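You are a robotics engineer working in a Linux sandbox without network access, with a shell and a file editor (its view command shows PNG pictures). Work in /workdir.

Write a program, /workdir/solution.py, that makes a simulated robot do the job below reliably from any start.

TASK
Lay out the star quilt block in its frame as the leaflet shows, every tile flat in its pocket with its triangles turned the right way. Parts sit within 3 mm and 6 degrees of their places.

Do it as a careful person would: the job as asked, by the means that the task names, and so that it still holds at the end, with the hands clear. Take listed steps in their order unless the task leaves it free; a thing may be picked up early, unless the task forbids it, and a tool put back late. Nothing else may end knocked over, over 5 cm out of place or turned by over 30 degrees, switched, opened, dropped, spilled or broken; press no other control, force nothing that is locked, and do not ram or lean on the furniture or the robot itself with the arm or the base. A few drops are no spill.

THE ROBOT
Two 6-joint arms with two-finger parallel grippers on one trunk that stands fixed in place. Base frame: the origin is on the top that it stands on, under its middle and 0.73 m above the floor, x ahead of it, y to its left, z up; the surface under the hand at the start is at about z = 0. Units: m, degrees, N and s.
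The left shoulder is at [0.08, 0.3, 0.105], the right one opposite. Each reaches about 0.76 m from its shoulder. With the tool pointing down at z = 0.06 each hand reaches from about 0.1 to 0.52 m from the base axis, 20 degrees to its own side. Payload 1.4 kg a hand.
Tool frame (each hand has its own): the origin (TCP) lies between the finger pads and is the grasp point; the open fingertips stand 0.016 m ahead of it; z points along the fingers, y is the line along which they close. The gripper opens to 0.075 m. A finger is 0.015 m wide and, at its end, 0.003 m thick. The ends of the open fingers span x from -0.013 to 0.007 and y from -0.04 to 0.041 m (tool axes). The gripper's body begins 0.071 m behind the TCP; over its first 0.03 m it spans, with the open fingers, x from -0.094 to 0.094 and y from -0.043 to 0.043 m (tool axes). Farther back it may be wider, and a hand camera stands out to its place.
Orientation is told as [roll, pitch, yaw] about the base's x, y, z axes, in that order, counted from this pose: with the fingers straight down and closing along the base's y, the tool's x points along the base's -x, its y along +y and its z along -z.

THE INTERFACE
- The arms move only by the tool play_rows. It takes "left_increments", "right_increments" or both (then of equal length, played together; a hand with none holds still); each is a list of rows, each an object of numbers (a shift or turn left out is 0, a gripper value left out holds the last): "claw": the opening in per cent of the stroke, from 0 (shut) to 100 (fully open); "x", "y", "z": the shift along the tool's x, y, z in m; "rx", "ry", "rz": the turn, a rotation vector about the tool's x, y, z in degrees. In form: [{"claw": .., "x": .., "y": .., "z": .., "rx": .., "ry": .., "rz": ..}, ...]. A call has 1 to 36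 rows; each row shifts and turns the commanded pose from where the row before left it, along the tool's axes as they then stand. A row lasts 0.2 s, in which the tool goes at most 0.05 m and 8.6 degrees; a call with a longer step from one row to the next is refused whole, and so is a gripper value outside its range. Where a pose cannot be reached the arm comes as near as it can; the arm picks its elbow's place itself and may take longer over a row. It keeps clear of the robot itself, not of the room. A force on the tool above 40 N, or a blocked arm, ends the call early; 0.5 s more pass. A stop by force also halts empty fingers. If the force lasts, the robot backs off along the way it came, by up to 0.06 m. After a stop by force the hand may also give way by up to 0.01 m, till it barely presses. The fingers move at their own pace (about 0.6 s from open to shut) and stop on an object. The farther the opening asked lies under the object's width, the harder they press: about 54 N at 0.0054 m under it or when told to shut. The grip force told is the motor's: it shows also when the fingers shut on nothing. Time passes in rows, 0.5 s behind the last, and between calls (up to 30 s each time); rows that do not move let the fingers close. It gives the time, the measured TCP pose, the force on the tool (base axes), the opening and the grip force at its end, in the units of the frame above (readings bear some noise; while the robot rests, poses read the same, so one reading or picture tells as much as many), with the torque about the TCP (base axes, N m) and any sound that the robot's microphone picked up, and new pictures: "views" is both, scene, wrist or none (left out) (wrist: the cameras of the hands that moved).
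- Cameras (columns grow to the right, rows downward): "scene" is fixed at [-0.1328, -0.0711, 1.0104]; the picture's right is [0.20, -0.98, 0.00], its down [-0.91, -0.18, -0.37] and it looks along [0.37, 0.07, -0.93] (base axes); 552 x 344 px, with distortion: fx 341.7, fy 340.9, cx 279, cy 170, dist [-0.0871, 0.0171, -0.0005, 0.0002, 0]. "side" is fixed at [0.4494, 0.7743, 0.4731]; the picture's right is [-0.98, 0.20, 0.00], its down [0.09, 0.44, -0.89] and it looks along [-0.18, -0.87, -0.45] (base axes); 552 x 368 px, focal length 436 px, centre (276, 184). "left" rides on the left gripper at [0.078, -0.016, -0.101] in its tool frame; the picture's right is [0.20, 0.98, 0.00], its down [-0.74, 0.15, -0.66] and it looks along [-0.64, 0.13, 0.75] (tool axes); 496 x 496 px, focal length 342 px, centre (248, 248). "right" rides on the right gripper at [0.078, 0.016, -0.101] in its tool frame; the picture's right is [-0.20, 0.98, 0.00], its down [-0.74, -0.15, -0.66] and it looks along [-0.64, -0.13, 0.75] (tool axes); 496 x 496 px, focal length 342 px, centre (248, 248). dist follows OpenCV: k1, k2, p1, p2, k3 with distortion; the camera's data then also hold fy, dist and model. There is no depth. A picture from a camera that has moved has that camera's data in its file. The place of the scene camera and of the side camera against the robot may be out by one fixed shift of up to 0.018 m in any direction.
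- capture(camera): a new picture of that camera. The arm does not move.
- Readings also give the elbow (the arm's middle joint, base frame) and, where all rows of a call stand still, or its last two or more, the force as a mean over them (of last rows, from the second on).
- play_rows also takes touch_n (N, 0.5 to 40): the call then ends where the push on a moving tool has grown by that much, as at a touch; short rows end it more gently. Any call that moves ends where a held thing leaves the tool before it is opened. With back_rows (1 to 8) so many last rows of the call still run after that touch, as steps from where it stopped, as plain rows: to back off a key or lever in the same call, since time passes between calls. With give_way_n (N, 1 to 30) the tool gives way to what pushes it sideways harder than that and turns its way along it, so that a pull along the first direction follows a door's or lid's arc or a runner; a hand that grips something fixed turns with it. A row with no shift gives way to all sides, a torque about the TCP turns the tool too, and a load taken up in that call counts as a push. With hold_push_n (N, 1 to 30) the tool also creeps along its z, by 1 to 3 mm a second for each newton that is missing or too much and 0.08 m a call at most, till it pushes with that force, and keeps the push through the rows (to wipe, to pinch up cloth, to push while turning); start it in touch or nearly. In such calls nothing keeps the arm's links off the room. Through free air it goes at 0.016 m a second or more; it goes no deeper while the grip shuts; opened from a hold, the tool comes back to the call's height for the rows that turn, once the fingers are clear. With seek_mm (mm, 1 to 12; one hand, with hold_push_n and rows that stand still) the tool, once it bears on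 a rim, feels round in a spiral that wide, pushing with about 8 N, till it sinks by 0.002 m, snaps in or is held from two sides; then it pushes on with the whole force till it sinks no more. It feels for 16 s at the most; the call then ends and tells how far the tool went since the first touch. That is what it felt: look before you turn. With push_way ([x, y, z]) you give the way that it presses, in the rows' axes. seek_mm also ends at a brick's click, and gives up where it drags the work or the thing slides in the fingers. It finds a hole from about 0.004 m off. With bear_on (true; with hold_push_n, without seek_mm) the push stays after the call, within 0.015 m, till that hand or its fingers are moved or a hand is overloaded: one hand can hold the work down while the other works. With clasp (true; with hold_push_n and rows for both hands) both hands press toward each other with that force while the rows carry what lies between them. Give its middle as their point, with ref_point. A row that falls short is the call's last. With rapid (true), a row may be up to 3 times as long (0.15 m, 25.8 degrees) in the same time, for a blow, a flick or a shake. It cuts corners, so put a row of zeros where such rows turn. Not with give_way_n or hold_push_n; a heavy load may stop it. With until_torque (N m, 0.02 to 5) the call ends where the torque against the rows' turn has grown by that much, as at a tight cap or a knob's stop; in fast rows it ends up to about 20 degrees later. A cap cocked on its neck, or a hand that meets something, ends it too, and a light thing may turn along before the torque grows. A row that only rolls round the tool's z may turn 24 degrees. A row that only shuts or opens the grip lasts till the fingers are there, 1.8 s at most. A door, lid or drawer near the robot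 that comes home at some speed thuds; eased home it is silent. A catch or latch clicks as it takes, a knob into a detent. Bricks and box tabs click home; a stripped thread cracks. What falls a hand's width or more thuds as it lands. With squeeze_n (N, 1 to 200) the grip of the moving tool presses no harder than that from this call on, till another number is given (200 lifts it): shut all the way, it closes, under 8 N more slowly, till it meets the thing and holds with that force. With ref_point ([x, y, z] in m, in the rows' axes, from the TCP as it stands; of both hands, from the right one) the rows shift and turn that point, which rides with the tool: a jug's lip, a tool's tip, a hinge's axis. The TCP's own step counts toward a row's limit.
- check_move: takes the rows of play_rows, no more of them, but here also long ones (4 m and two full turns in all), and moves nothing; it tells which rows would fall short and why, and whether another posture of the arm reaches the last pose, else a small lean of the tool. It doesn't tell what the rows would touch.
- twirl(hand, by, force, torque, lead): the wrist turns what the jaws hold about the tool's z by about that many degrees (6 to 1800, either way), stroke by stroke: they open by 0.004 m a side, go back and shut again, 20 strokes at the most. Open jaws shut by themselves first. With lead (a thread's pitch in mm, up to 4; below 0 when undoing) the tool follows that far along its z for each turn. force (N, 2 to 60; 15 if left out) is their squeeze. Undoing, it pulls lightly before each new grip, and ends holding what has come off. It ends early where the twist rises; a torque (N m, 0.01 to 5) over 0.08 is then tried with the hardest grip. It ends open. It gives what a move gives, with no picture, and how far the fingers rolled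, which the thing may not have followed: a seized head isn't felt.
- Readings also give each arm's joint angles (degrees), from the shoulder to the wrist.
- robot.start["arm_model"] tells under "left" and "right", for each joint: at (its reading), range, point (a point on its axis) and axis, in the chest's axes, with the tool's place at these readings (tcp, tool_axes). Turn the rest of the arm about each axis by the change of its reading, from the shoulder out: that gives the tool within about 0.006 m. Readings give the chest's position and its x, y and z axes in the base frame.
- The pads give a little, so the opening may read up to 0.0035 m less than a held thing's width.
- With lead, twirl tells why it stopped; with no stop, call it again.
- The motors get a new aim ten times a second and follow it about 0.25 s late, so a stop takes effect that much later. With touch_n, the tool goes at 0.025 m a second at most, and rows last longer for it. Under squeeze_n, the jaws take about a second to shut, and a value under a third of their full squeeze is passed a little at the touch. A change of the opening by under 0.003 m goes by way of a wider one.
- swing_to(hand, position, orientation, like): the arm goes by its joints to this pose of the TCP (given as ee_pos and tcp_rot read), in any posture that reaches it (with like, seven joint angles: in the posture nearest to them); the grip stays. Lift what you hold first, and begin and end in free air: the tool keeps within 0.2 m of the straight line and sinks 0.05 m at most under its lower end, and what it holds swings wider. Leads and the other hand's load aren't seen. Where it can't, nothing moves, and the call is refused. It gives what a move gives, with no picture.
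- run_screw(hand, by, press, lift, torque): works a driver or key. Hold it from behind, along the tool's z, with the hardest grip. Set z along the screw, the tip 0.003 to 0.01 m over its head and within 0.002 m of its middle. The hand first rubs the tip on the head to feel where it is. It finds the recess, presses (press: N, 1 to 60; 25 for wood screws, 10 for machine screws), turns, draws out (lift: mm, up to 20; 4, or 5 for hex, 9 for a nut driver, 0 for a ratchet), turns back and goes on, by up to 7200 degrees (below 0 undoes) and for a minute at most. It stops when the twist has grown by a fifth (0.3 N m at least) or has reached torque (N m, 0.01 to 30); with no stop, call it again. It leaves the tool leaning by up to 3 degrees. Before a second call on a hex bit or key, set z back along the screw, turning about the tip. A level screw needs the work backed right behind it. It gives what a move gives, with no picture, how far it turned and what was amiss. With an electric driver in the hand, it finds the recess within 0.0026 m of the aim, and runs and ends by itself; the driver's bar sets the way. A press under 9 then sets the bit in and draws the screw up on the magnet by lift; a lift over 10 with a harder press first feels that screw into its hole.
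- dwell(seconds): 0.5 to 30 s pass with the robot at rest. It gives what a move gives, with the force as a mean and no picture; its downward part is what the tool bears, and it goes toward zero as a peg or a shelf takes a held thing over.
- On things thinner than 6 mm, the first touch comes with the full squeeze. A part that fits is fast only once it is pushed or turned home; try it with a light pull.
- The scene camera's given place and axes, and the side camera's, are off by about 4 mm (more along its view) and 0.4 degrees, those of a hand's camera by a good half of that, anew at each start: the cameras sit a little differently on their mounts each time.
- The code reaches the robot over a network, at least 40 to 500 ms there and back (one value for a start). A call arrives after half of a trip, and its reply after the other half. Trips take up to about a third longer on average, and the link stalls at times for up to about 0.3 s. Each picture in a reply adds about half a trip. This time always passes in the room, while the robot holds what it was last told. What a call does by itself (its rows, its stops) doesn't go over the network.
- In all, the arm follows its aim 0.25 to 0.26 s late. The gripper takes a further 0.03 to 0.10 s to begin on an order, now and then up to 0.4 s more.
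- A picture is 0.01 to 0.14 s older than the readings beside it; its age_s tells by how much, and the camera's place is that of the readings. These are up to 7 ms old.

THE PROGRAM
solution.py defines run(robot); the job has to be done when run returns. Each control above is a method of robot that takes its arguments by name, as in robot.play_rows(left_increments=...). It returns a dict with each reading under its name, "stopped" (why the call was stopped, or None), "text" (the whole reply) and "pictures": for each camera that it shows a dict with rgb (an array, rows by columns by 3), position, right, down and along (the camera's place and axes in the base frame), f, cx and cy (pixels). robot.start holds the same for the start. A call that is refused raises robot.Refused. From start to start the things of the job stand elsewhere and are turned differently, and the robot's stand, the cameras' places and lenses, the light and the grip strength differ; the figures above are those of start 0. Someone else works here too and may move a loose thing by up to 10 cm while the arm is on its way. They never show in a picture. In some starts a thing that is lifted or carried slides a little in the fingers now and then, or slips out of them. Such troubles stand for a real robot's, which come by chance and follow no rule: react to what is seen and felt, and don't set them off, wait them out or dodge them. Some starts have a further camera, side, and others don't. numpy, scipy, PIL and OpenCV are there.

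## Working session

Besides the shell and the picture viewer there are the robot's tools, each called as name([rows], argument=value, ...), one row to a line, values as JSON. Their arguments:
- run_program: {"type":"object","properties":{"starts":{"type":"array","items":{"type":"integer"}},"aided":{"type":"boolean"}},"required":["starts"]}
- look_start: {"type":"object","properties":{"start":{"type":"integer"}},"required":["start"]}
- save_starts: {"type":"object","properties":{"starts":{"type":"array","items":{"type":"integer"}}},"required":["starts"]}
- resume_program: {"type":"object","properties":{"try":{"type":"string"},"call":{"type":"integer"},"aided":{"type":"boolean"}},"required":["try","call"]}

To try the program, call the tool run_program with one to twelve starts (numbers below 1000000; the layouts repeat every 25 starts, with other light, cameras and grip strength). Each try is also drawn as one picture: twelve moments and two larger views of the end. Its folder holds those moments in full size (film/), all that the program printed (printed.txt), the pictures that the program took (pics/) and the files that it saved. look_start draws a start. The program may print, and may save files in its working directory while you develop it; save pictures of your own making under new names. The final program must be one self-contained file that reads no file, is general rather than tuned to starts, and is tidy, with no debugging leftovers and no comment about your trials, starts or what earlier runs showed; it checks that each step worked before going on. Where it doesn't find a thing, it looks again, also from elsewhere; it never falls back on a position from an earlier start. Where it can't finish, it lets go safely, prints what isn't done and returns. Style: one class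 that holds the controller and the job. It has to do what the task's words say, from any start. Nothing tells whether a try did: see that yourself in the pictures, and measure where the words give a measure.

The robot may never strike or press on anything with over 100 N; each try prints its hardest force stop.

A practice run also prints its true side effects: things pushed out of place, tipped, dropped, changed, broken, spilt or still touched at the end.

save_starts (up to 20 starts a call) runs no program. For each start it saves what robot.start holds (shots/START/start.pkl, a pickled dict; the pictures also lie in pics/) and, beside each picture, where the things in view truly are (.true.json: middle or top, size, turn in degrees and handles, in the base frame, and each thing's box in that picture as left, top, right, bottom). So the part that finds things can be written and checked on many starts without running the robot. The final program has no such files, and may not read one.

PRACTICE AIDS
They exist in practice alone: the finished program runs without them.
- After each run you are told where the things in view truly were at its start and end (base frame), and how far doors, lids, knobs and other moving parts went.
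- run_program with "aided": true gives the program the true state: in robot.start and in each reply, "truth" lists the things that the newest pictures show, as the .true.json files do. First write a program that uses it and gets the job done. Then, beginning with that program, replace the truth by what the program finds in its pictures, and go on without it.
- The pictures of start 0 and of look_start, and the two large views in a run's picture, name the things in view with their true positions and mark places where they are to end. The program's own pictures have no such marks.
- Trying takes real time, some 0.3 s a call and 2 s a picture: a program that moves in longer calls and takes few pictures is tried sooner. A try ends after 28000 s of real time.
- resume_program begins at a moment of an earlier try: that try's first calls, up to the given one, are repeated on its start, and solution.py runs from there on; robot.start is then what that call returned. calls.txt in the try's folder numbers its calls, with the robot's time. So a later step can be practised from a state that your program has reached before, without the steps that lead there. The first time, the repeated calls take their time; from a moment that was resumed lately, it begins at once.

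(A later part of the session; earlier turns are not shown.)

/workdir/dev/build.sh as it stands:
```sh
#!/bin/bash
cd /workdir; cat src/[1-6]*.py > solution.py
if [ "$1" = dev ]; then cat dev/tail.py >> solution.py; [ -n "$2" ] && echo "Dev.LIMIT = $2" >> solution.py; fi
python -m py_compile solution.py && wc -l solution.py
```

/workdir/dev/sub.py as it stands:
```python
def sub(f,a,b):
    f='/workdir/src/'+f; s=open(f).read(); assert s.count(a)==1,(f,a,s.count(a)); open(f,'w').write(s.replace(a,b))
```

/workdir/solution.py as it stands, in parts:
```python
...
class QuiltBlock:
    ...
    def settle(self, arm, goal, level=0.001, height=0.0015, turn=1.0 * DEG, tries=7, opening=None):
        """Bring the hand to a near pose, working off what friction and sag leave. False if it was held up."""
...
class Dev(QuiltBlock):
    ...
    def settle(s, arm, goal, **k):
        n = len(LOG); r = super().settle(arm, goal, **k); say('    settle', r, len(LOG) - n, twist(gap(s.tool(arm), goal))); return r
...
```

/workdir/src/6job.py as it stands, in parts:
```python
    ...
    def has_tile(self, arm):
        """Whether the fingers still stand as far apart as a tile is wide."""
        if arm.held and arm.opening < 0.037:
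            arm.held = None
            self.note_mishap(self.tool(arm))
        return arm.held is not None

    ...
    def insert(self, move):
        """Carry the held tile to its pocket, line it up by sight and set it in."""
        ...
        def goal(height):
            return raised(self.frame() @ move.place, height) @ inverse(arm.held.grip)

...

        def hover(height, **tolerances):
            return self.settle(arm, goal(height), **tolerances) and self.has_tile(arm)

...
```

```bash
cd /workdir && python - <<'E'
import sys; sys.path.insert(0,'dev')
from sub import sub
sub('6job.py',"""        def hover(height, **tolerances):
            return self.settle(arm, goal(height), **tolerances) and self.has_tile(arm)""","""        def hover(above, **tolerances):
            return self.settle(arm, goal(above), **tolerances) and self.has_tile(arm)""")
E
dev/build.sh dev 3; python -m pyflakes solution.py 2>&1 | head; diff <(cat src_v1/6job.py) src/6job.py | head -150
```

```text
1592 solution.py
python3.13: No module named pyflakes
49c49,56
<     def searches(self, colour):
---
>     def look_round(self, place):
>         """Look at a spot of the table with the nearer hand, or else with the other."""
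>         points = place + SQUARE * [0.06, 0.06, 0]
>         for arm in sorted(self.arms, key=lambda arm: np.hypot(*(place - arm.points[0])[:2])):
>             if self.look_at(arm, points, (-90, -45, 0, 45, 90)):
>                 break
> 
>     def searches(self):
50a58
>         self.wary = True
55c63
<             yield
---
>             yield True
57,62c65,73
<         for x in (0, -0.14, 0.12):
<             for y in np.arange(-0.45, 0.46, 0.15):
<                 points = carry(self.bench, SQUARE * [0.05, 0.06, 0] + [x, y, 0.025])
<                 arm = min(self.arms, key=lambda arm: np.hypot(*(points.mean(0) - arm.points[0])[:2]))
<                 self.look_at(arm, points, (-60, 0, 60))
<                 yield
---
>         places = [(x, y, 0.025) for x in (-0.14, -0.05, 0.04, 0.12) for y in np.arange(-0.42, 0.43, 0.12)]
>         for place in sorted(places, key=lambda place: np.hypot(*place[:2])):
>             self.look_round(carry(self.bench, np.array(place)))
>             yield True
> 
>     def note_mishap(self, T):
>         """From now on reckon with tiles in odd places, and have a look under this pose."""
>         self.wary = True
>         self.mishaps.append(np.r_[T[:2, 3], SEAT])
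67a79
>             self.note_mishap(self.tool(arm))
69a82,88
>     def aims(self, move, T):
>         """The tool's poses just short of a tile at this pose and round it."""
>         goal = (flat(*T[:3, 3], yaw_of(T)) if move.level else T) @ move.hold
>         way = np.array([0, 0, 1]) if move.level else -goal[:3, 2] if move.place is None else T[:3, 2]
>         depth = ((carry(T, CORNERS) - carry(goal, np.array([0, 0, FINGERTIP]))) @ way).max()
>         return nudged(goal, np.r_[(depth + 0.01) * way, 0, 0, 0]), goal
> 
71,75c90,94
<         """Bring the open fingers round a tile, by sight. False if the plan no longer holds."""
<         arm, tile = move.arm, move.tile
<         planned, goal = tile.pose, self.grasps_at(tile.pose)[move.grasp]
<         if not self.travel(arm, self.aloft(goal), then=[goal], opening=STROKE):
<             tile.trouble[move.choice] += NEVER
---
>         """Bring the open fingers round a tile, by sight. Gives that pose, or None if the plan no longer holds."""
>         arm, tile, planned = move.arm, move.tile, move.tile.pose
>         over, goal = self.aims(move, planned)
>         if not self.travel(arm, self.aloft(over if move.place is None else goal), then=[goal], opening=STROKE):
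>             move.trouble[move.choice] += NEVER
77c96
<             return False
---
>             return None
81c100
<                 tile.trouble[move.choice[:2]] += 3
---
>                 move.trouble[move.choice[:2]] += 3
83c102,103
<                 if not self.knows(tile):
---
>                 if not self.knows(tile) or (tile.rough and move.trouble.min(2).sum() > 8):
>                     self.forget(tile)
85c105,108
<                 return False
---
>                 return None
>             alike = tile.pose
>             if tile.colour == "green" or move.place is None:
>                 alike = alike @ flat(0, 0, 0, np.round(yaw_of(inverse(alike) @ planned) / np.pi * 2) * np.pi / 2)
87,89c110,111
<                 tile.pose = tile.pose @ flat(0, 0, 0, np.round(yaw_of(inverse(tile.pose) @ planned) / np.pi * 2)
<                                              * np.pi / 2)
<             change, goal = gap(planned, tile.pose), self.grasps_at(tile.pose)[move.grasp]
---
>                 tile.pose = alike
>             change, (over, goal) = gap(planned, alike), self.aims(move, alike)
92,95c114,115
<                 tile.trouble[move.choice] += 0.1
<                 return False
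<             way = np.array([0, 0, 1]) if CRAMPED[move.grasp[1]] else tile.pose[:3, 2]
<             over = nudged(goal, np.r_[0.019 * way, 0, 0, 0])
---
>                 move.trouble[move.choice] += 0.1
>                 return None
99c119
<                     return True
---
>                     return goal
101c121
<             widths = np.array([0.06, 0.056, 0.052, 0.049]) + (0.008 if STYLES[move.grasp[1]][2] else 0)
---
>             widths = np.array([0.06, 0.056, 0.052, 0.049]) + 0.008 * move.skew
105,106c125,127
<         tile.trouble[move.choice] += 4
<         return False
---
>         move.trouble[move.choice[:2]] += 0.5
>         move.trouble[move.choice] += 4
>         return None
110,111c131,132
<         if self.approach(move):
<             grip = inverse(self.grasps_at(tile.pose)[move.grasp]) @ tile.pose
---
>         goal = self.approach(move)
>         if goal is not None:
114c135
<                 arm.held = Record(colour=tile.colour, grip=grip, sure=False)
---
>                 arm.held = Record(colour=tile.colour, grip=inverse(goal) @ tile.pose, sure=False)
118,119c139,140
<                 tile.trouble[move.choice] += 4
<                 tile.rough = True
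---
>                 move.trouble[move.choice] += 4
>                 tile.rough = self.wary = True
148,149c169,174
<             closing = np.abs(arm.held.grip[1, :2]).max()
<             return closing > np.cos(6 * DEG) and not self.blockers(self.frame() @ move.place)
---
>             closing = np.abs(arm.held.grip[1, :2]).max() > np.cos(6 * DEG)
>             upright = tilt_of(pose(DOWN) @ arm.held.grip) < 35 * DEG
>             return closing and upright and not self.blockers(self.frame() @ move.place)
> 
>         def hover(above, **tolerances):
>             return self.settle(arm, goal(above), **tolerances) and self.has_tile(arm)
153,157c178,180
<         for attempt in range(4):
<             if not self.has_tile(arm) or self.crowding(goal(0)[None])[0] > 8:
<                 return False
<             if attempt == 0:
<                 self.settle(arm, goal(0.027), level=0.002, height=0.005, tries=3)
---
>         if self.crowding(goal(0)[None])[0] > 8 or not hover(0.027, level=0.002, height=0.005, tries=3):
>             return False
>         for _ in range(4):
159,162c182
<                 if not self.has_tile(arm):
<                     return False
<                 self.settle(arm, goal(0.011), level=0.0008, height=0.0025, turn=0.8 * DEG, tries=5)
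<                 if not watch():
---
>                 if not hover(0.011, level=0.0008, height=0.0025, turn=0.8 * DEG, tries=5) or not watch():
169,170c189,190
```

run_program(starts=[57], aided=true)

```text
start 57: the program ran to its end; ended at 114 s after 91 calls; force stops 0; side effects: none; picture: runs/017_start57/film.png
truly, at the start (base frame, m): blue pinwheel tile middle [0.226, -0.381, 0.021], turned -32.0 degrees; blue pinwheel tile middle [0.302, -0.442, 0.021], turned -180.0 degrees; blue pinwheel tile middle [0.329, -0.558, 0.017], turned -10.0 degrees; blue pinwheel tile middle [0.373, -0.037, 0.021], turned 131.0 degrees; gold point tile middle [0.134, 0.01, 0.01], turned -39.0 degrees; gold point tile middle [0.403, -0.459, 0.021], turned 39.0 degrees; gold point tile middle [0.222, -0.032, 0.021], turned -93.0 degrees; gold point tile middle [0.302, -0.368, 0.021], turned 2.0 degrees; gold point tile middle [0.177, -0.588, 0.01], turned 42.0 degrees; gold point tile middle [0.143, -0.443, 0.016], turned -53.0 degrees; gold point tile middle [0.302, 0.116, 0.021], turned 4.0 degrees; gold point tile middle [0.302, -0.032, 0.021], turned -89.0 degrees; green square tile middle [0.391, 0.056, 0.021], turned -154.0 degrees; green square tile middle [0.372, -0.356, 0.021], turned 53.0 degrees; green square tile middle [0.292, 0.028, 0.021], turned 177.0 degrees; green square tile middle [0.191, 0.085, 0.021], turned -45.0 degrees
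truly, at the end (base frame, m): blue pinwheel tile middle [0.275, -0.226, 0.029], turned -90.0 degrees; blue pinwheel tile middle [0.328, -0.173, 0.029], turned 90.0 degrees; blue pinwheel tile middle [0.329, -0.558, 0.017], turned -10.0 degrees; blue pinwheel tile middle [0.373, -0.037, 0.021], turned 131.0 degrees; gold point tile middle [0.134, 0.01, 0.01], turned -39.0 degrees; gold point tile middle [0.403, -0.459, 0.021], turned 39.0 degrees; gold point tile middle [0.222, -0.032, 0.021], turned -93.0 degrees; gold point tile middle [0.251, -0.368, 0.021], turned -3.0 degrees; gold point tile middle [0.177, -0.588, 0.01], turned 42.0 degrees; gold point tile middle [0.143, -0.442, 0.016], turned -53.0 degrees; gold point tile middle [0.302, 0.116, 0.021], turned 4.0 degrees; gold point tile middle [0.302, -0.032, 0.021], turned -89.0 degrees; green square tile middle [0.391, 0.056, 0.021], turned -154.0 degrees; green square tile middle [0.372, -0.356, 0.021], turned 53.0 degrees; green square tile middle [0.292, 0.028, 0.021], turned 177.0 degrees; green square tile middle [0.191, 0.085, 0.021], turned -45.0 degrees
The robot refused a call: limit
Not done: the blue tile in row 2, column 3.
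Not done: the blue tile in row 3, column 2.
Not done: the gold tile in row 1, column 2.
Not done: the gold tile in row 1, column 3.
Not done: the gold tile in row 2, column 1.
Not done: the gold tile in row 2, column 4.
Not done: the gold tile in row 3, column 1.
Not done: the gold tile in row 3, column 4.
Not done: the gold tile in row 4, column 2.
Not done: the gold tile in row 4, column 3.
Not done: the green tile in row 1, column 1.
Not done: the green tile in row 1, column 4.
Not done: the green tile in row 4, column 1.
Not done: the green tile in row 4, column 4.
```

```bash
cd /workdir && dev/build.sh dev && echo "Dev.DROPS = 0.007; Dev.MOST = 4" >> solution.py
```

```text
1591 solution.py
```

run_program(starts=[50,51,52,53,54,55,56,57,58,59,60,61], aided=true)

```text
start 50: the program ran to its end; ended at 942 s after 786 calls; force stops 0; side effects: none; picture: runs/018_start50/film.png
truly, at the start (base frame, m): blue pinwheel tile middle [0.146, -0.163, 0.016], turned -140.0 degrees; blue pinwheel tile middle [0.302, -0.242, 0.021], turned -180.0 degrees; blue pinwheel tile middle [0.291, -0.377, 0.01], turned -32.0 degrees; blue pinwheel tile middle [0.364, 0.166, 0.021], turned 164.0 degrees; gold point tile middle [0.222, 0.242, 0.021], turned 0.0 degrees; gold point tile middle [0.382, -0.242, 0.021], turned 4.0 degrees; gold point tile middle [0.234, 0.152, 0.021], turned -99.0 degrees; gold point tile middle [0.302, -0.168, 0.021], turned 2.0 degrees; gold point tile middle [0.148, -0.294, 0.016], turned 125.0 degrees; gold point tile middle [0.222, -0.242, 0.021], turned -176.0 degrees; gold point tile middle [0.346, 0.326, 0.021], turned -77.0 degrees; gold point tile middle [0.297, 0.15, 0.021], turned -90.0 degrees; green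 square tile middle [0.477, 0.246, 0.01], turned 3.0 degrees; green square tile middle [0.382, -0.168, 0.021], turned 177.0 degrees; green square tile middle [0.302, 0.242, 0.021], turned -178.0 degrees; green square tile middle [0.222, 0.316, 0.021], turned -177.0 degrees
truly, at the end (base frame, m): blue pinwheel tile middle [0.277, 0.025, 0.029], turned -180.0 degrees; blue pinwheel tile middle [0.276, -0.027, 0.029], turned -90.0 degrees; blue pinwheel tile middle [0.33, 0.026, 0.029], turned 90.0 degrees; blue pinwheel tile middle [0.329, -0.026, 0.029], turned 0.0 degrees; gold point tile middle [0.276, 0.079, 0.029], turned 0.0 degrees; gold point tile middle [0.383, -0.027, 0.029], turned 0.0 degrees; gold point tile middle [0.328, 0.079, 0.029], turned 90.0 degrees; gold point tile middle [0.329, -0.08, 0.029], turned -180.0 degrees; gold point tile middle [0.382, 0.027, 0.029], turned -90.0 degrees; gold point tile middle [0.276, -0.08, 0.029], turned -90.0 degrees; gold point tile middle [0.224, 0.025, 0.029], turned -180.0 degrees; gold point tile middle [0.225, -0.026, 0.029], turned 90.0 degrees; green square tile middle [0.224, 0.079, 0.029], turned 90.0 degrees; green square tile middle [0.382, -0.078, 0.029], turned -179.0 degrees; green square tile middle [0.224, -0.08, 0.029], turned -90.0 degrees; green square tile middle [0.382, 0.079, 0.029], turned 90.0 degrees
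The star block is laid out.

start 51: the program ran to its end; ended at 685 s after 582 calls; force stops 0; side effects: none; picture: runs/018_start51/film.png
truly, at the start (base frame, m): blue pinwheel tile middle [0.179, -0.36, 0.021], turned -175.0 degrees; blue pinwheel tile middle [0.259, -0.449, 0.021], turned -112.0 degrees; blue pinwheel tile middle [0.354, -0.534, 0.021], turned -146.0 degrees; blue pinwheel tile middle [0.381, 0.012, 0.021], turned -66.0 degrees; gold point tile middle [0.126, 0.048, 0.01], turned 132.0 degrees; gold point tile middle [0.382, -0.442, 0.021], turned 4.0 degrees; gold point tile middle [0.222, -0.032, 0.021], turned -93.0 degrees; gold point tile middle [0.302, -0.368, 0.021], turned 2.0 degrees; gold point tile middle [0.159, -0.566, 0.016], turned 93.0 degrees; gold point tile middle [0.16, -0.441, 0.018], turned -18.0 degrees; gold point tile middle [0.255, 0.139, 0.021], turned -41.0 degrees; gold point tile middle [0.302, -0.032, 0.021], turned -89.0 degrees; green square tile middle [0.392, 0.089, 0.021], turned -24.0 degrees; green square tile middle [0.382, -0.368, 0.021], turned 177.0 degrees; green square tile middle [0.302, 0.042, 0.021], turned -178.0 degrees; green square tile middle [0.163, 0.126, 0.019], turned 63.0 degrees
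truly, at the end (base frame, m): blue pinwheel tile middle [0.274, -0.173, 0.029], turned -180.0 degrees; blue pinwheel tile middle [0.275, -0.226, 0.029], turned -90.0 degrees; blue pinwheel tile middle [0.327, -0.225, 0.029], turned 0.0 degrees; blue pinwheel tile middle [0.327, -0.173, 0.029], turned 91.0 degrees; gold point tile middle [0.327, -0.121, 0.029], turned 90.0 degrees; gold point tile middle [0.381, -0.224, 0.029], turned 0.0 degrees; gold point tile middle [0.273, -0.12, 0.029], turned 0.0 degrees; gold point tile middle [0.223, -0.225, 0.029], turned 90.0 degrees; gold point tile middle [0.222, -0.174, 0.029], turned -180.0 degrees; gold point tile middle [0.328, -0.277, 0.029], turned -180.0 degrees; gold point tile middle [0.38, -0.173, 0.029], turned -90.0 degrees; gold point tile middle [0.274, -0.278, 0.029], turned -90.0 degrees; green square tile middle [0.221, -0.12, 0.029], turned -90.0 degrees; green square tile middle [0.38, -0.119, 0.029], turned -180.0 degrees; green square tile middle [0.381, -0.279, 0.029], turned -180.0 degrees; green square tile middle [0.223, -0.279, 0.029], turned -89.0 degrees
The star block is laid out.

start 52: the program ran to its end; ended at 999 s after 817 calls; force stops 0; side effects: none; picture: runs/018_start52/film.png
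truly, at the start (base frame, m): blue pinwheel tile middle [0.222, -0.268, 0.021], turned -5.0 degrees; blue pinwheel tile middle [0.301, -0.365, 0.021], turned 4.0 degrees; blue pinwheel tile middle [0.246, -0.514, 0.01], turned 168.0 degrees; blue pinwheel tile middle [0.382, 0.068, 0.021], turned -91.0 degrees; gold point tile middle [0.222, 0.142, 0.021], turned 0.0 degrees; gold point tile middle [0.39, -0.416, 0.021], turned -98.0 degrees; gold point tile middle [0.141, 0.051, 0.01], turned 3.0 degrees; gold point tile middle [0.302, -0.268, 0.021], turned 2.0 degrees; gold point tile middle [0.181, -0.506, 0.01], turned -173.0 degrees; gold point tile middle [0.184, -0.413, 0.021], turned -155.0 degrees; gold point tile middle [0.316, 0.207, 0.021], turned -27.0 degrees; gold point tile middle [0.302, 0.068, 0.021], turned -89.0 degrees; green square tile middle [0.382, 0.142, 0.021], turned -91.0 degrees; green square tile middle [0.382, -0.268, 0.021], turned 177.0 degrees; green square tile middle [0.302, 0.142, 0.021], turned -178.0 degrees; green square tile middle [0.222, 0.216, 0.021], turned -177.0 degrees
truly, at the end (base frame, m): blue pinwheel tile middle [0.331, -0.074, 0.029], turned 90.0 degrees; blue pinwheel tile middle [0.331, -0.126, 0.029], turned 0.0 degrees; blue pinwheel tile middle [0.277, -0.126, 0.029], turned -90.0 degrees; blue pinwheel tile middle [0.278, -0.074, 0.029], turned 180.0 degrees; gold point tile middle [0.278, -0.021, 0.029], turned 0.0 degrees; gold point tile middle [0.383, -0.127, 0.029], turned 0.0 degrees; gold point tile middle [0.278, -0.179, 0.029], turned -90.0 degrees; gold point tile middle [0.225, -0.127, 0.029], turned 90.0 degrees; gold point tile middle [0.331, -0.021, 0.029], turned 90.0 degrees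; gold point tile middle [0.329, -0.179, 0.029], turned 180.0 degrees; gold point tile middle [0.224, -0.073, 0.029], turned 180.0 degrees; gold point tile middle [0.383, -0.074, 0.029], turned -90.0 degrees; green square tile middle [0.224, -0.179, 0.029], turned -90.0 degrees; green square tile middle [0.384, -0.179, 0.029], turned 180.0 degrees; green square tile middle [0.384, -0.02, 0.029], turned 90.0 degrees; green square tile middle [0.224, -0.02, 0.029], turned 90.0 degrees
The star block is laid out.

start 53: the program ran to its end; ended at 621 s after 518 calls; force stops 0; side effects: none; picture: runs/018_start53/film.png
truly, at the start (base frame, m): blue pinwheel tile middle [0.144, -0.09, 0.016], turned 127.0 degrees; blue pinwheel tile middle [0.288, -0.131, 0.021], turned -85.0 degrees; blue pinwheel tile middle [0.302, -0.216, 0.021], turned -2.0 degrees; blue pinwheel tile middle [0.39, 0.278, 0.021], turned 54.0 degrees; gold point tile middle [0.195, 0.337, 0.021], turned -144.0 degrees; gold point tile middle [0.372, -0.181, 0.021], turned 86.0 degrees; gold point tile middle [0.222, 0.268, 0.021], turned -93.0 degrees; gold point tile middle [0.302, -0.068, 0.021], turned 2.0 degrees; gold point tile middle [0.26, -0.308, 0.01], turned 55.0 degrees; gold point tile middle [0.149, -0.181, 0.016], turned 123.0 degrees; gold point tile middle [0.335, 0.422, 0.021], turned 101.0 degrees; gold point tile middle [0.302, 0.268, 0.021], turned -89.0 degrees; green square tile middle [0.458, 0.36, 0.01], turned -175.0 degrees; green square tile middle [0.382, -0.068, 0.021], turned 177.0 degrees; green square tile middle [0.302, 0.342, 0.021], turned -178.0 degrees; green square tile middle [0.234, 0.431, 0.021], turned 120.0 degrees
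truly, at the end (base frame, m): blue pinwheel tile middle [0.274, 0.128, 0.029], turned -180.0 degrees; blue pinwheel tile middle [0.275, 0.074, 0.029], turned -90.0 degrees; blue pinwheel tile middle [0.328, 0.074, 0.029], turned 0.0 degrees; blue pinwheel tile middle [0.327, 0.128, 0.029], turned 90.0 degrees; gold point tile middle [0.223, 0.127, 0.029], turned -180.0 degrees; gold point tile middle [0.274, 0.021, 0.029], turned -90.0 degrees; gold point tile middle [0.381, 0.128, 0.029], turned -90.0 degrees; gold point tile middle [0.38, 0.075, 0.029], turned 0.0 degrees; gold point tile middle [0.328, 0.021, 0.029], turned -180.0 degrees; gold point tile middle [0.223, 0.075, 0.029], turned 90.0 degrees; gold point tile middle [0.276, 0.18, 0.029], turned 0.0 degrees; gold point tile middle [0.327, 0.179, 0.029], turned 90.0 degrees; green square tile middle [0.38, 0.179, 0.029], turned 180.0 degrees; green square tile middle [0.38, 0.021, 0.029], turned -180.0 degrees; green square tile middle [0.222, 0.18, 0.029], turned -180.0 degrees; green square tile middle [0.223, 0.021, 0.029], turned 90.0 degrees
The star block is laid out.

start 54: the program ran to its end; ended at 906 s after 599 calls; force stops 0; side effects: none; picture: runs/018_start54/film.png
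truly, at the start (base frame, m): blue pinwheel tile middle [0.222, -0.368, 0.021], turned -5.0 degrees; blue pinwheel tile middle [0.302, -0.442, 0.021], turned -180.0 degrees; blue pinwheel tile middle [0.363, -0.518, 0.021], turned -7.0 degrees; blue pinwheel tile middle [0.382, -0.032, 0.021], turned -91.0 degrees; gold point tile middle [0.222, 0.042, 0.021], turned 0.0 degrees; gold point tile middle [0.382, -0.442, 0.021], turned 4.0 degrees; gold point tile middle [0.132, 0.005, 0.01], turned -130.0 degrees; gold point tile middle [0.302, -0.368, 0.021], turned 2.0 degrees; gold point tile middle [0.199, -0.53, 0.021], turned -131.0 degrees; gold point tile middle [0.174, -0.437, 0.021], turned -93.0 degrees; gold point tile middle [0.302, 0.116, 0.021], turned 4.0 degrees; gold point tile middle [0.302, -0.032, 0.021], turned -89.0 degrees; green square tile middle [0.407, 0.087, 0.021], turned -137.0 degrees; green square tile middle [0.386, -0.356, 0.021], turned 24.0 degrees; green square tile middle [0.302, 0.042, 0.021], turned -178.0 degrees; green square tile middle [0.217, 0.131, 0.021], turned -53.0 degrees
truly, at the end (base frame, m): blue pinwheel tile middle [0.276, -0.227, 0.029], turned -90.0 degrees; blue pinwheel tile middle [0.277, -0.175, 0.029], turned -180.0 degrees; blue pinwheel tile middle [0.329, -0.174, 0.029], turned 90.0 degrees; blue pinwheel tile middle [0.329, -0.227, 0.029], turned 0.0 degrees; gold point tile middle [0.277, -0.279, 0.029], turned -90.0 degrees; gold point tile middle [0.381, -0.227, 0.029], turned 0.0 degrees; gold point tile middle [0.224, -0.226, 0.029], turned 90.0 degrees; gold point tile middle [0.329, -0.122, 0.029], turned 90.0 degrees; gold point tile middle [0.224, -0.175, 0.029], turned -180.0 degrees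; gold point tile middle [0.382, -0.175, 0.029], turned -90.0 degrees; gold point tile middle [0.275, -0.121, 0.029], turned 0.0 degrees; gold point tile middle [0.328, -0.279, 0.029], turned -180.0 degrees; green square tile middle [0.224, -0.28, 0.029], turned -180.0 degrees; green square tile middle [0.382, -0.28, 0.029], turned -180.0 degrees; green square tile middle [0.381, -0.121, 0.029], turned 90.0 degrees; green square tile middle [0.223, -0.122, 0.029], turned -91.0 degrees
The star block is laid out.

start 55: the program ran to its end; ended at 1950 s after 1215 calls; force stops 0; side effects: none; picture: runs/018_start55/film.png
truly, at the start (base frame, m): blue pinwheel tile middle [0.195, -0.36, 0.021], turned -115.0 degrees; blue pinwheel tile middle [0.302, -0.442, 0.021], turned -180.0 degrees; blue pinwheel tile middle [0.271, -0.531, 0.021], turned -168.0 degrees; blue pinwheel tile middle [0.382, -0.032, 0.021], turned -91.0 degrees; gold point tile middle [0.135, -0.007, 0.01], turned 59.0 degrees; gold point tile middle [0.369, -0.508, 0.021], turned -138.0 degrees; gold point tile middle [0.137, -0.098, 0.01], turned 111.0 degrees; gold point tile middle [0.302, -0.368, 0.021], turned 2.0 degrees; gold point tile middle [0.131, -0.54, 0.01], turned -116.0 degrees; gold point tile middle [0.2, -0.475, 0.021], turned 101.0 degrees; gold point tile middle [0.306, 0.128, 0.021], turned -162.0 degrees; gold point tile middle [0.302, -0.032, 0.021], turned -89.0 degrees; green square tile middle [0.394, 0.033, 0.021], turned 174.0 degrees; green square tile middle [0.382, -0.368, 0.021], turned 177.0 degrees; green square tile middle [0.302, 0.042, 0.021], turned -178.0 degrees; green square tile middle [0.133, 0.069, 0.01], turned 35.0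 degrees
truly, at the end (base frame, m): blue pinwheel tile middle [0.329, -0.226, 0.029], turned 0.0 degrees; blue pinwheel tile middle [0.278, -0.226, 0.029], turned -90.0 degrees; blue pinwheel tile middle [0.276, -0.175, 0.029], turned -180.0 degrees; blue pinwheel tile middle [0.33, -0.175, 0.029], turned 90.0 degrees; gold point tile middle [0.278, -0.121, 0.029], turned 0.0 degrees; gold point tile middle [0.329, -0.28, 0.029], turned 180.0 degrees; gold point tile middle [0.383, -0.227, 0.029], turned 0.0 degrees; gold point tile middle [0.33, -0.122, 0.029], turned 90.0 degrees; gold point tile middle [0.383, -0.175, 0.029], turned -90.0 degrees; gold point tile middle [0.278, -0.28, 0.029], turned -90.0 degrees; gold point tile middle [0.224, -0.226, 0.029], turned 90.0 degrees; gold point tile middle [0.225, -0.174, 0.029], turned -180.0 degrees; green square tile middle [0.383, -0.121, 0.029], turned 180.0 degrees; green square tile middle [0.383, -0.28, 0.029], turned 180.0 degrees; green square tile middle [0.224, -0.122, 0.029], turned -90.0 degrees; green square tile middle [0.224, -0.28, 0.029], turned 180.0 degrees
The star block is laid out.

start 56: the program ran to its end; ended at 658 s after 547 calls; force stops 0; side effects: none; picture: runs/018_start56/film.png
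truly, at the start (base frame, m): blue pinwheel tile middle [0.234, -0.311, 0.021], turned 36.0 degrees; blue pinwheel tile middle [0.302, -0.392, 0.021], turned -180.0 degrees; blue pinwheel tile middle [0.318, -0.565, 0.01], turned -11.0 degrees; blue pinwheel tile middle [0.382, 0.018, 0.021], turned -91.0 degrees; gold point tile middle [0.222, 0.092, 0.021], turned 0.0 degrees; gold point tile middle [0.469, -0.437, 0.01], turned -122.0 degrees; gold point tile middle [0.182, 0.014, 0.021], turned -118.0 degrees; gold point tile middle [0.302, -0.318, 0.021], turned 2.0 degrees; gold point tile middle [0.208, -0.51, 0.017], turned -168.0 degrees; gold point tile middle [0.222, -0.392, 0.021], turned -176.0 degrees; gold point tile middle [0.302, 0.166, 0.021], turned 4.0 degrees; gold point tile middle [0.291, 0.013, 0.021], turned 159.0 degrees; green square tile middle [0.446, 0.096, 0.017], turned 0.0 degrees; green square tile middle [0.382, -0.318, 0.021], turned 177.0 degrees; green square tile middle [0.352, 0.102, 0.021], turned -164.0 degrees; green square tile middle [0.189, 0.166, 0.021], turned -67.0 degrees
truly, at the end (base frame, m): blue pinwheel tile middle [0.276, -0.177, 0.029], turned -90.0 degrees; blue pinwheel tile middle [0.275, -0.124, 0.029], turned -180.0 degrees; blue pinwheel tile middle [0.328, -0.124, 0.029], turned 90.0 degrees; blue pinwheel tile middle [0.328, -0.177, 0.029], turned 0.0 degrees; gold point tile middle [0.381, -0.175, 0.029], turned 0.0 degrees; gold point tile middle [0.222, -0.176, 0.029], turned 90.0 degrees; gold point tile middle [0.329, -0.228, 0.029], turned 180.0 degrees; gold point tile middle [0.328, -0.071, 0.029], turned 91.0 degrees; gold point tile middle [0.382, -0.124, 0.029], turned -90.0 degrees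; gold point tile middle [0.223, -0.125, 0.029], turned -180.0 degrees; gold point tile middle [0.275, -0.071, 0.029], turned 0.0 degrees; gold point tile middle [0.275, -0.23, 0.029], turned -90.0 degrees; green square tile middle [0.381, -0.07, 0.029], turned 0.0 degrees; green square tile middle [0.223, -0.23, 0.029], turned 90.0 degrees; green square tile middle [0.381, -0.229, 0.029], turned -180.0 degrees; green square tile middle [0.222, -0.071, 0.029], turned 0.0 degrees
The star block is laid out.

start 57: the program ran to its end; ended at 723 s after 669 calls; force stops 0; side effects: none; picture: runs/018_start57/film.png
truly, at the start (base frame, m): blue pinwheel tile middle [0.226, -0.381, 0.021], turned -32.0 degrees; blue pinwheel tile middle [0.302, -0.442, 0.021], turned -180.0 degrees; blue pinwheel tile middle [0.329, -0.558, 0.017], turned -10.0 degrees; blue pinwheel tile middle [0.373, -0.037, 0.021], turned 131.0 degrees; gold point tile middle [0.134, 0.01, 0.01], turned -39.0 degrees; gold point tile middle [0.403, -0.459, 0.021], turned 39.0 degrees; gold point tile middle [0.222, -0.032, 0.021], turned -93.0 degrees; gold point tile middle [0.302, -0.368, 0.021], turned 2.0 degrees; gold point tile middle [0.177, -0.588, 0.01], turned 42.0 degrees; gold point tile middle [0.143, -0.443, 0.016], turned -53.0 degrees; gold point tile middle [0.302, 0.116, 0.021], turned 4.0 degrees; gold point tile middle [0.302, -0.032, 0.021], turned -89.0 degrees; green square tile middle [0.391, 0.056, 0.021], turned -154.0 degrees; green square tile middle [0.372, -0.356, 0.021], turned 53.0 degrees; green square tile middle [0.292, 0.028, 0.021], turned 177.0 degrees; green square tile middle [0.191, 0.085, 0.021], turned -45.0 degrees
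truly, at the end (base frame, m): blue pinwheel tile middle [0.329, -0.174, 0.029], turned 90.0 degrees; blue pinwheel tile middle [0.278, -0.174, 0.029], turned 180.0 degrees; blue pinwheel tile middle [0.276, -0.226, 0.029], turned -90.0 degrees; blue pinwheel tile middle [0.33, -0.225, 0.029], turned 0.0 degrees; gold point tile middle [0.382, -0.173, 0.029], turned -90.0 degrees; gold point tile middle [0.382, -0.226, 0.029], turned 0.0 degrees; gold point tile middle [0.33, -0.279, 0.029], turned 180.0 degrees; gold point tile middle [0.224, -0.225, 0.029], turned 90.0 degrees; gold point tile middle [0.224, -0.174, 0.029], turned 180.0 degrees; gold point tile middle [0.329, -0.121, 0.029], turned 90.0 degrees; gold point tile middle [0.276, -0.121, 0.029], turned 0.0 degrees; gold point tile middle [0.276, -0.279, 0.029], turned -90.0 degrees; green square tile middle [0.225, -0.12, 0.029], turned 179.0 degrees; green square tile middle [0.382, -0.28, 0.029], turned 0.0 degrees; green square tile middle [0.224, -0.279, 0.029], turned 180.0 degrees; green square tile middle [0.383, -0.121, 0.029], turned -90.0 degrees
The star block is laid out.

start 58: the program ran to its end; ended at 743 s after 707 calls; force stops 0; side effects: none; picture: runs/018_start58/film.png
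truly, at the start (base frame, m): blue pinwheel tile middle [0.222, -0.068, 0.021], turned -5.0 degrees; blue pinwheel tile middle [0.319, -0.201, 0.021], turned 134.0 degrees; blue pinwheel tile middle [0.317, -0.299, 0.01], turned -50.0 degrees; blue pinwheel tile middle [0.382, 0.268, 0.021], turned -91.0 degrees; gold point tile middle [0.222, 0.342, 0.021], turned 0.0 degrees; gold point tile middle [0.457, -0.17, 0.016], turned 52.0 degrees; gold point tile middle [0.222, 0.268, 0.021], turned -93.0 degrees; gold point tile middle [0.302, -0.068, 0.021], turned 2.0 degrees; gold point tile middle [0.2, -0.269, 0.016], turned -112.0 degrees; gold point tile middle [0.222, -0.142, 0.021], turned -176.0 degrees; gold point tile middle [0.284, 0.438, 0.021], turned 169.0 degrees; gold point tile middle [0.302, 0.268, 0.021], turned -89.0 degrees; green square tile middle [0.396, 0.367, 0.021], turned -158.0 degrees; green square tile middle [0.382, -0.068, 0.021], turned 177.0 degrees; green square tile middle [0.302, 0.342, 0.021], turned -178.0 degrees; green square tile middle [0.193, 0.409, 0.021], turned -176.0 degrees
truly, at the end (base frame, m): blue pinwheel tile middle [0.329, 0.127, 0.029], turned 90.0 degrees; blue pinwheel tile middle [0.277, 0.074, 0.029], turned -90.0 degrees; blue pinwheel tile middle [0.329, 0.074, 0.029], turned 0.0 degrees; blue pinwheel tile middle [0.276, 0.126, 0.029], turned -180.0 degrees; gold point tile middle [0.277, 0.18, 0.029], turned 0.0 degrees; gold point tile middle [0.329, 0.022, 0.029], turned -180.0 degrees; gold point tile middle [0.382, 0.128, 0.029], turned -90.0 degrees; gold point tile middle [0.381, 0.075, 0.029], turned 0.0 degrees; gold point tile middle [0.223, 0.073, 0.029], turned 90.0 degrees; gold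 point tile middle [0.277, 0.021, 0.029], turned -90.0 degrees; gold point tile middle [0.224, 0.127, 0.029], turned 180.0 degrees; gold point tile middle [0.328, 0.179, 0.029], turned 90.0 degrees; green square tile middle [0.382, 0.18, 0.029], turned -180.0 degrees; green square tile middle [0.381, 0.021, 0.029], turned -180.0 degrees; green square tile middle [0.223, 0.022, 0.029], turned 0.0 degrees; green square tile middle [0.222, 0.18, 0.029], turned 0.0 degrees
The star block is laid out.

start 59: the program ran to its end; ended at 735 s after 631 calls; force stops 0; side effects: none; picture: runs/018_start59/film.png
truly, at the start (base frame, m): blue pinwheel tile middle [0.222, -0.268, 0.021], turned -5.0 degrees; blue pinwheel tile middle [0.302, -0.342, 0.021], turned -180.0 degrees; blue pinwheel tile middle [0.337, -0.464, 0.017], turned -144.0 degrees; blue pinwheel tile middle [0.382, 0.068, 0.021], turned -91.0 degrees; gold point tile middle [0.188, 0.137, 0.021], turned 144.0 degrees; gold point tile middle [0.444, -0.379, 0.018], turned -43.0 degrees; gold point tile middle [0.222, 0.068, 0.021], turned -93.0 degrees; gold point tile middle [0.302, -0.268, 0.021], turned 2.0 degrees; gold point tile middle [0.255, -0.502, 0.01], turned 159.0 degrees; gold point tile middle [0.202, -0.384, 0.021], turned 154.0 degrees; gold point tile middle [0.322, 0.238, 0.021], turned -73.0 degrees; gold point tile middle [0.284, 0.069, 0.021], turned 83.0 degrees; green square tile middle [0.444, 0.154, 0.018], turned -22.0 degrees; green square tile middle [0.382, -0.268, 0.021], turned 177.0 degrees; green square tile middle [0.317, 0.154, 0.021], turned 155.0 degrees; green square tile middle [0.222, 0.216, 0.021], turned -177.0 degrees
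truly, at the end (base frame, m): blue pinwheel tile middle [0.329, -0.128, 0.029], turned 0.0 degrees; blue pinwheel tile middle [0.278, -0.128, 0.029], turned -90.0 degrees; blue pinwheel tile middle [0.33, -0.074, 0.029], turned 90.0 degrees; blue pinwheel tile middle [0.276, -0.075, 0.029], turned 180.0 degrees; gold point tile middle [0.276, -0.022, 0.029], turned 0.0 degrees; gold point tile middle [0.329, -0.18, 0.029], turned 180.0 degrees; gold point tile middle [0.224, -0.128, 0.029], turned 90.0 degrees; gold point tile middle [0.383, -0.128, 0.029], turned 0.0 degrees; gold point tile middle [0.383, -0.076, 0.029], turned -90.0 degrees; gold point tile middle [0.278, -0.181, 0.029], turned -90.0 degrees; gold point tile middle [0.224, -0.075, 0.029], turned 180.0 degrees; gold point tile middle [0.33, -0.021, 0.029], turned 90.0 degrees; green square tile middle [0.224, -0.18, 0.029], turned -179.0 degrees; green square tile middle [0.382, -0.181, 0.029], turned -90.0 degrees; green square tile middle [0.383, -0.023, 0.029], turned 90.0 degrees; green square tile middle [0.224, -0.022, 0.029], turned 179.0 degrees
The star block is laid out.

start 60: the program ran to its end; ended at 686 s after 609 calls; force stops 0; side effects: none; picture: runs/018_start60/film.png
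truly, at the start (base frame, m): blue pinwheel tile middle [0.222, -0.268, 0.021], turned -5.0 degrees; blue pinwheel tile middle [0.326, -0.363, 0.021], turned -109.0 degrees; blue pinwheel tile middle [0.346, -0.454, 0.019], turned -35.0 degrees; blue pinwheel tile middle [0.382, 0.068, 0.021], turned -91.0 degrees; gold point tile middle [0.149, 0.098, 0.015], turned 96.0 degrees; gold point tile middle [0.403, -0.355, 0.021], turned 120.0 degrees; gold point tile middle [0.128, 0.012, 0.01], turned 29.0 degrees; gold point tile middle [0.293, -0.282, 0.021], turned 133.0 degrees; gold point tile middle [0.222, -0.465, 0.016], turned 87.0 degrees; gold point tile middle [0.223, -0.385, 0.021], turned -176.0 degrees; gold point tile middle [0.288, 0.219, 0.021], turned 56.0 degrees; gold point tile middle [0.247, 0.074, 0.021], turned -173.0 degrees; green square tile middle [0.382, 0.142, 0.021], turned -91.0 degrees; green square tile middle [0.382, -0.268, 0.021], turned 177.0 degrees; green square tile middle [0.302, 0.142, 0.021], turned -178.0 degrees; green square tile middle [0.212, 0.174, 0.021], turned -10.0 degrees
truly, at the end (base frame, m): blue pinwheel tile middle [0.329, -0.128, 0.029], turned 0.0 degrees; blue pinwheel tile middle [0.328, -0.075, 0.029], turned 90.0 degrees; blue pinwheel tile middle [0.276, -0.128, 0.029], turned -90.0 degrees; blue pinwheel tile middle [0.276, -0.074, 0.029], turned -180.0 degrees; gold point tile middle [0.382, -0.126, 0.029], turned 0.0 degrees; gold point tile middle [0.329, -0.18, 0.029], turned -180.0 degrees; gold point tile middle [0.382, -0.075, 0.029], turned -90.0 degrees; gold point tile middle [0.224, -0.128, 0.029], turned 90.0 degrees; gold point tile middle [0.329, -0.023, 0.029], turned 90.0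 degrees; gold point tile middle [0.276, -0.022, 0.029], turned 0.0 degrees; gold point tile middle [0.223, -0.074, 0.029], turned -180.0 degrees; gold point tile middle [0.277, -0.18, 0.029], turned -90.0 degrees; green square tile middle [0.38, -0.021, 0.029], turned -90.0 degrees; green square tile middle [0.223, -0.18, 0.029], turned -180.0 degrees; green square tile middle [0.222, -0.022, 0.029], turned -180.0 degrees; green square tile middle [0.381, -0.18, 0.029], turned -90.0 degrees
The star block is laid out.

start 61: the program ran to its end; ended at 686 s after 488 calls; force stops 0; side effects: none; picture: runs/018_start61/film.png
truly, at the start (base frame, m): blue pinwheel tile middle [0.222, -0.268, 0.021], turned -5.0 degrees; blue pinwheel tile middle [0.302, -0.342, 0.021], turned -180.0 degrees; blue pinwheel tile middle [0.279, -0.421, 0.021], turned -28.0 degrees; blue pinwheel tile middle [0.382, 0.068, 0.021], turned -91.0 degrees; gold point tile middle [0.123, 0.145, 0.01], turned -74.0 degrees; gold point tile middle [0.398, -0.384, 0.021], turned 65.0 degrees; gold point tile middle [0.136, 0.015, 0.01], turned 149.0 degrees; gold point tile middle [0.302, -0.268, 0.021], turned 2.0 degrees; gold point tile middle [0.25, -0.494, 0.01], turned 78.0 degrees; gold point tile middle [0.211, -0.331, 0.021], turned -11.0 degrees; gold point tile middle [0.302, 0.216, 0.021], turned 4.0 degrees; gold point tile middle [0.302, 0.068, 0.021], turned -89.0 degrees; green square tile middle [0.365, 0.155, 0.021], turned -92.0 degrees; green square tile middle [0.367, -0.281, 0.021], turned 175.0 degrees; green square tile middle [0.271, 0.14, 0.021], turned 4.0 degrees; green square tile middle [0.225, 0.237, 0.021], turned 124.0 degrees
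truly, at the end (base frame, m): blue pinwheel tile middle [0.329, -0.075, 0.029], turned 90.0 degrees; blue pinwheel tile middle [0.33, -0.126, 0.029], turned 0.0 degrees; blue pinwheel tile middle [0.278, -0.126, 0.029], turned -90.0 degrees; blue pinwheel tile middle [0.278, -0.074, 0.029], turned -180.0 degrees; gold point tile middle [0.383, -0.075, 0.029], turned -90.0 degrees; gold point tile middle [0.224, -0.074, 0.029], turned -180.0 degrees; gold point tile middle [0.331, -0.18, 0.029], turned -180.0 degrees; gold point tile middle [0.383, -0.126, 0.029], turned 0.0 degrees; gold point tile middle [0.224, -0.126, 0.029], turned 90.0 degrees; gold point tile middle [0.33, -0.02, 0.029], turned 90.0 degrees; gold point tile middle [0.278, -0.021, 0.029], turned 0.0 degrees; gold point tile middle [0.277, -0.179, 0.029], turned -90.0 degrees; green square tile middle [0.383, -0.02, 0.029], turned -180.0 degrees; green square tile middle [0.226, -0.18, 0.029], turned -90.0 degrees; green square tile middle [0.383, -0.18, 0.029], turned -89.0 degrees; green square tile middle [0.224, -0.021, 0.029], turned 0.0 degrees
The star block is laid out.
```

```bash
cd /workdir; cat dev/drift.py; cat dev/brief.py; cat dev/drops.py; grep -c INJECTED runs/018_*/notes.txt; python dev/drops.py 018 | tail -50
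```

```text
from replay import *
def seated(tr): return np.array([t['centre'][:2] for t in tr if abs(t['centre'][2]-0.029)<0.0006 and t['tilt']<2]).reshape(-1,2)*1000
for run in sys.argv[1:]:
    L=load(run); notes={}
    for l in open(rundir(run)+'/notes.txt'):
        if l[0].isdigit(): notes.setdefault(int(l.split()[0]),[]).append(l.strip())
    prev=None; tot=np.zeros(2); last=0; print('==',run)
    for i,(n,k,o) in enumerate(L):
        if n!='capture': continue
        S=seated(o['truth'])
        if prev is not None and len(S) and len(prev):
            d=S[:,None]-prev[None]; m=np.linalg.norm(d,axis=2)<6
            if m.sum():
                mv=d[m].mean(0); tot+=mv
                if np.abs(d[m]).mean(0).max()>0.45 and m.sum()>1:
                    txt=[x for j in range(last+2,i+2) for x in notes.get(j,[]) if 'lower' in x or 'let go' in x]
                    print(i+1,m.sum(),mv,'tot',tot,'|',' '.join(txt)[:130])
        prev=S; last=i
"""brief.py RUN: only the unusual events of each try of a run."""
import sys,glob,re
for f in sorted(glob.glob(f'/workdir/runs/{sys.argv[1]}*/notes.txt')):
    lines=open(f).read().split('\n'); print('==',f.split('/')[-2],'looks',sum(' look ' in l for l in lines),'calls',lines[-2].split()[0])
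    block=[];out=[]
    def flush():
        if not block: return
        t=' '.join(block); low=sum(' lower ' in l for l in block); looks=sum(' look ' in l for l in block)
        tags=[k for k in('pick False','insert False','STOPPED','SHORT','UNKNOWN','held False','Traceback','INJECTED') if k in t]
        if low>1: tags.append('lower x%d'%low)
        if looks>9: tags.append('looks %d'%looks)
        if 'insert' not in t and 'pick True' in t: tags.append('staged')
        if tags or 'None' in block[0] or 'FRAME' in block[0]: print(re.sub(r' cpu.*','',block[0])[:130],tags)
    for l in lines:
        if ' PLAN ' in l or ' FRAME ' in l: flush(); block=[l]
        elif block: block.append(l)
    flush()
from replay import *
import re
FY=pickle.load(open('fy.pkl','rb'))
for d in sorted(glob.glob(f'/workdir/runs/{sys.argv[1]}*/')):
    L=load(d.split('/')[-2]); notes=open(d+'notes.txt').read().split('\n'); out=[]
    for l in notes:
        if 'INJECTED' in l or 'left the tool' in l:
            c=int(l.split()[0])
            before=[o['truth'] for n,k,o in L[:c-1] if n=='capture'][-1]
            after=[o['truth'] for n,k,o in L[c:c+60] if n=='capture']
            known=[t for n,k,o in L[max(0,c-80):c] if n=='capture' for t in o['truth']]
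            new=next(([t for t in tr if min(np.linalg.norm(np.array(t['centre'])-b['centre']) for b in known)>0.006] for tr in after[:2] if any(min(np.linalg.norm(np.array(t['centre'])-b['centre']) for b in known)>0.006 for t in tr)),[])
            out.append('%d%s:'%(c,'' if 'INJ' in l else '(real)')+'/'.join('z%d t%d'%(t['centre'][2]*1000,t['tilt']) for t in new))
    print(d.split('/')[-2],', '.join(out))
runs/018_start50/notes.txt:4
runs/018_start51/notes.txt:2
runs/018_start52/notes.txt:4
runs/018_start53/notes.txt:1
runs/018_start54/notes.txt:4
runs/018_start55/notes.txt:3
runs/018_start56/notes.txt:1
runs/018_start57/notes.txt:3
runs/018_start58/notes.txt:4
runs/018_start59/notes.txt:4
runs/018_start60/notes.txt:1
runs/018_start61/notes.txt:2Traceback (most recent call last):
  File "/workdir/dev/drops.py", line 3, in <module>
    FY=pickle.load(open('fy.pkl','rb'))
                   ~~~~^^^^^^^^^^^^^^^
FileNotFoundError: [Errno 2] No such file or directory: 'fy.pkl'
```

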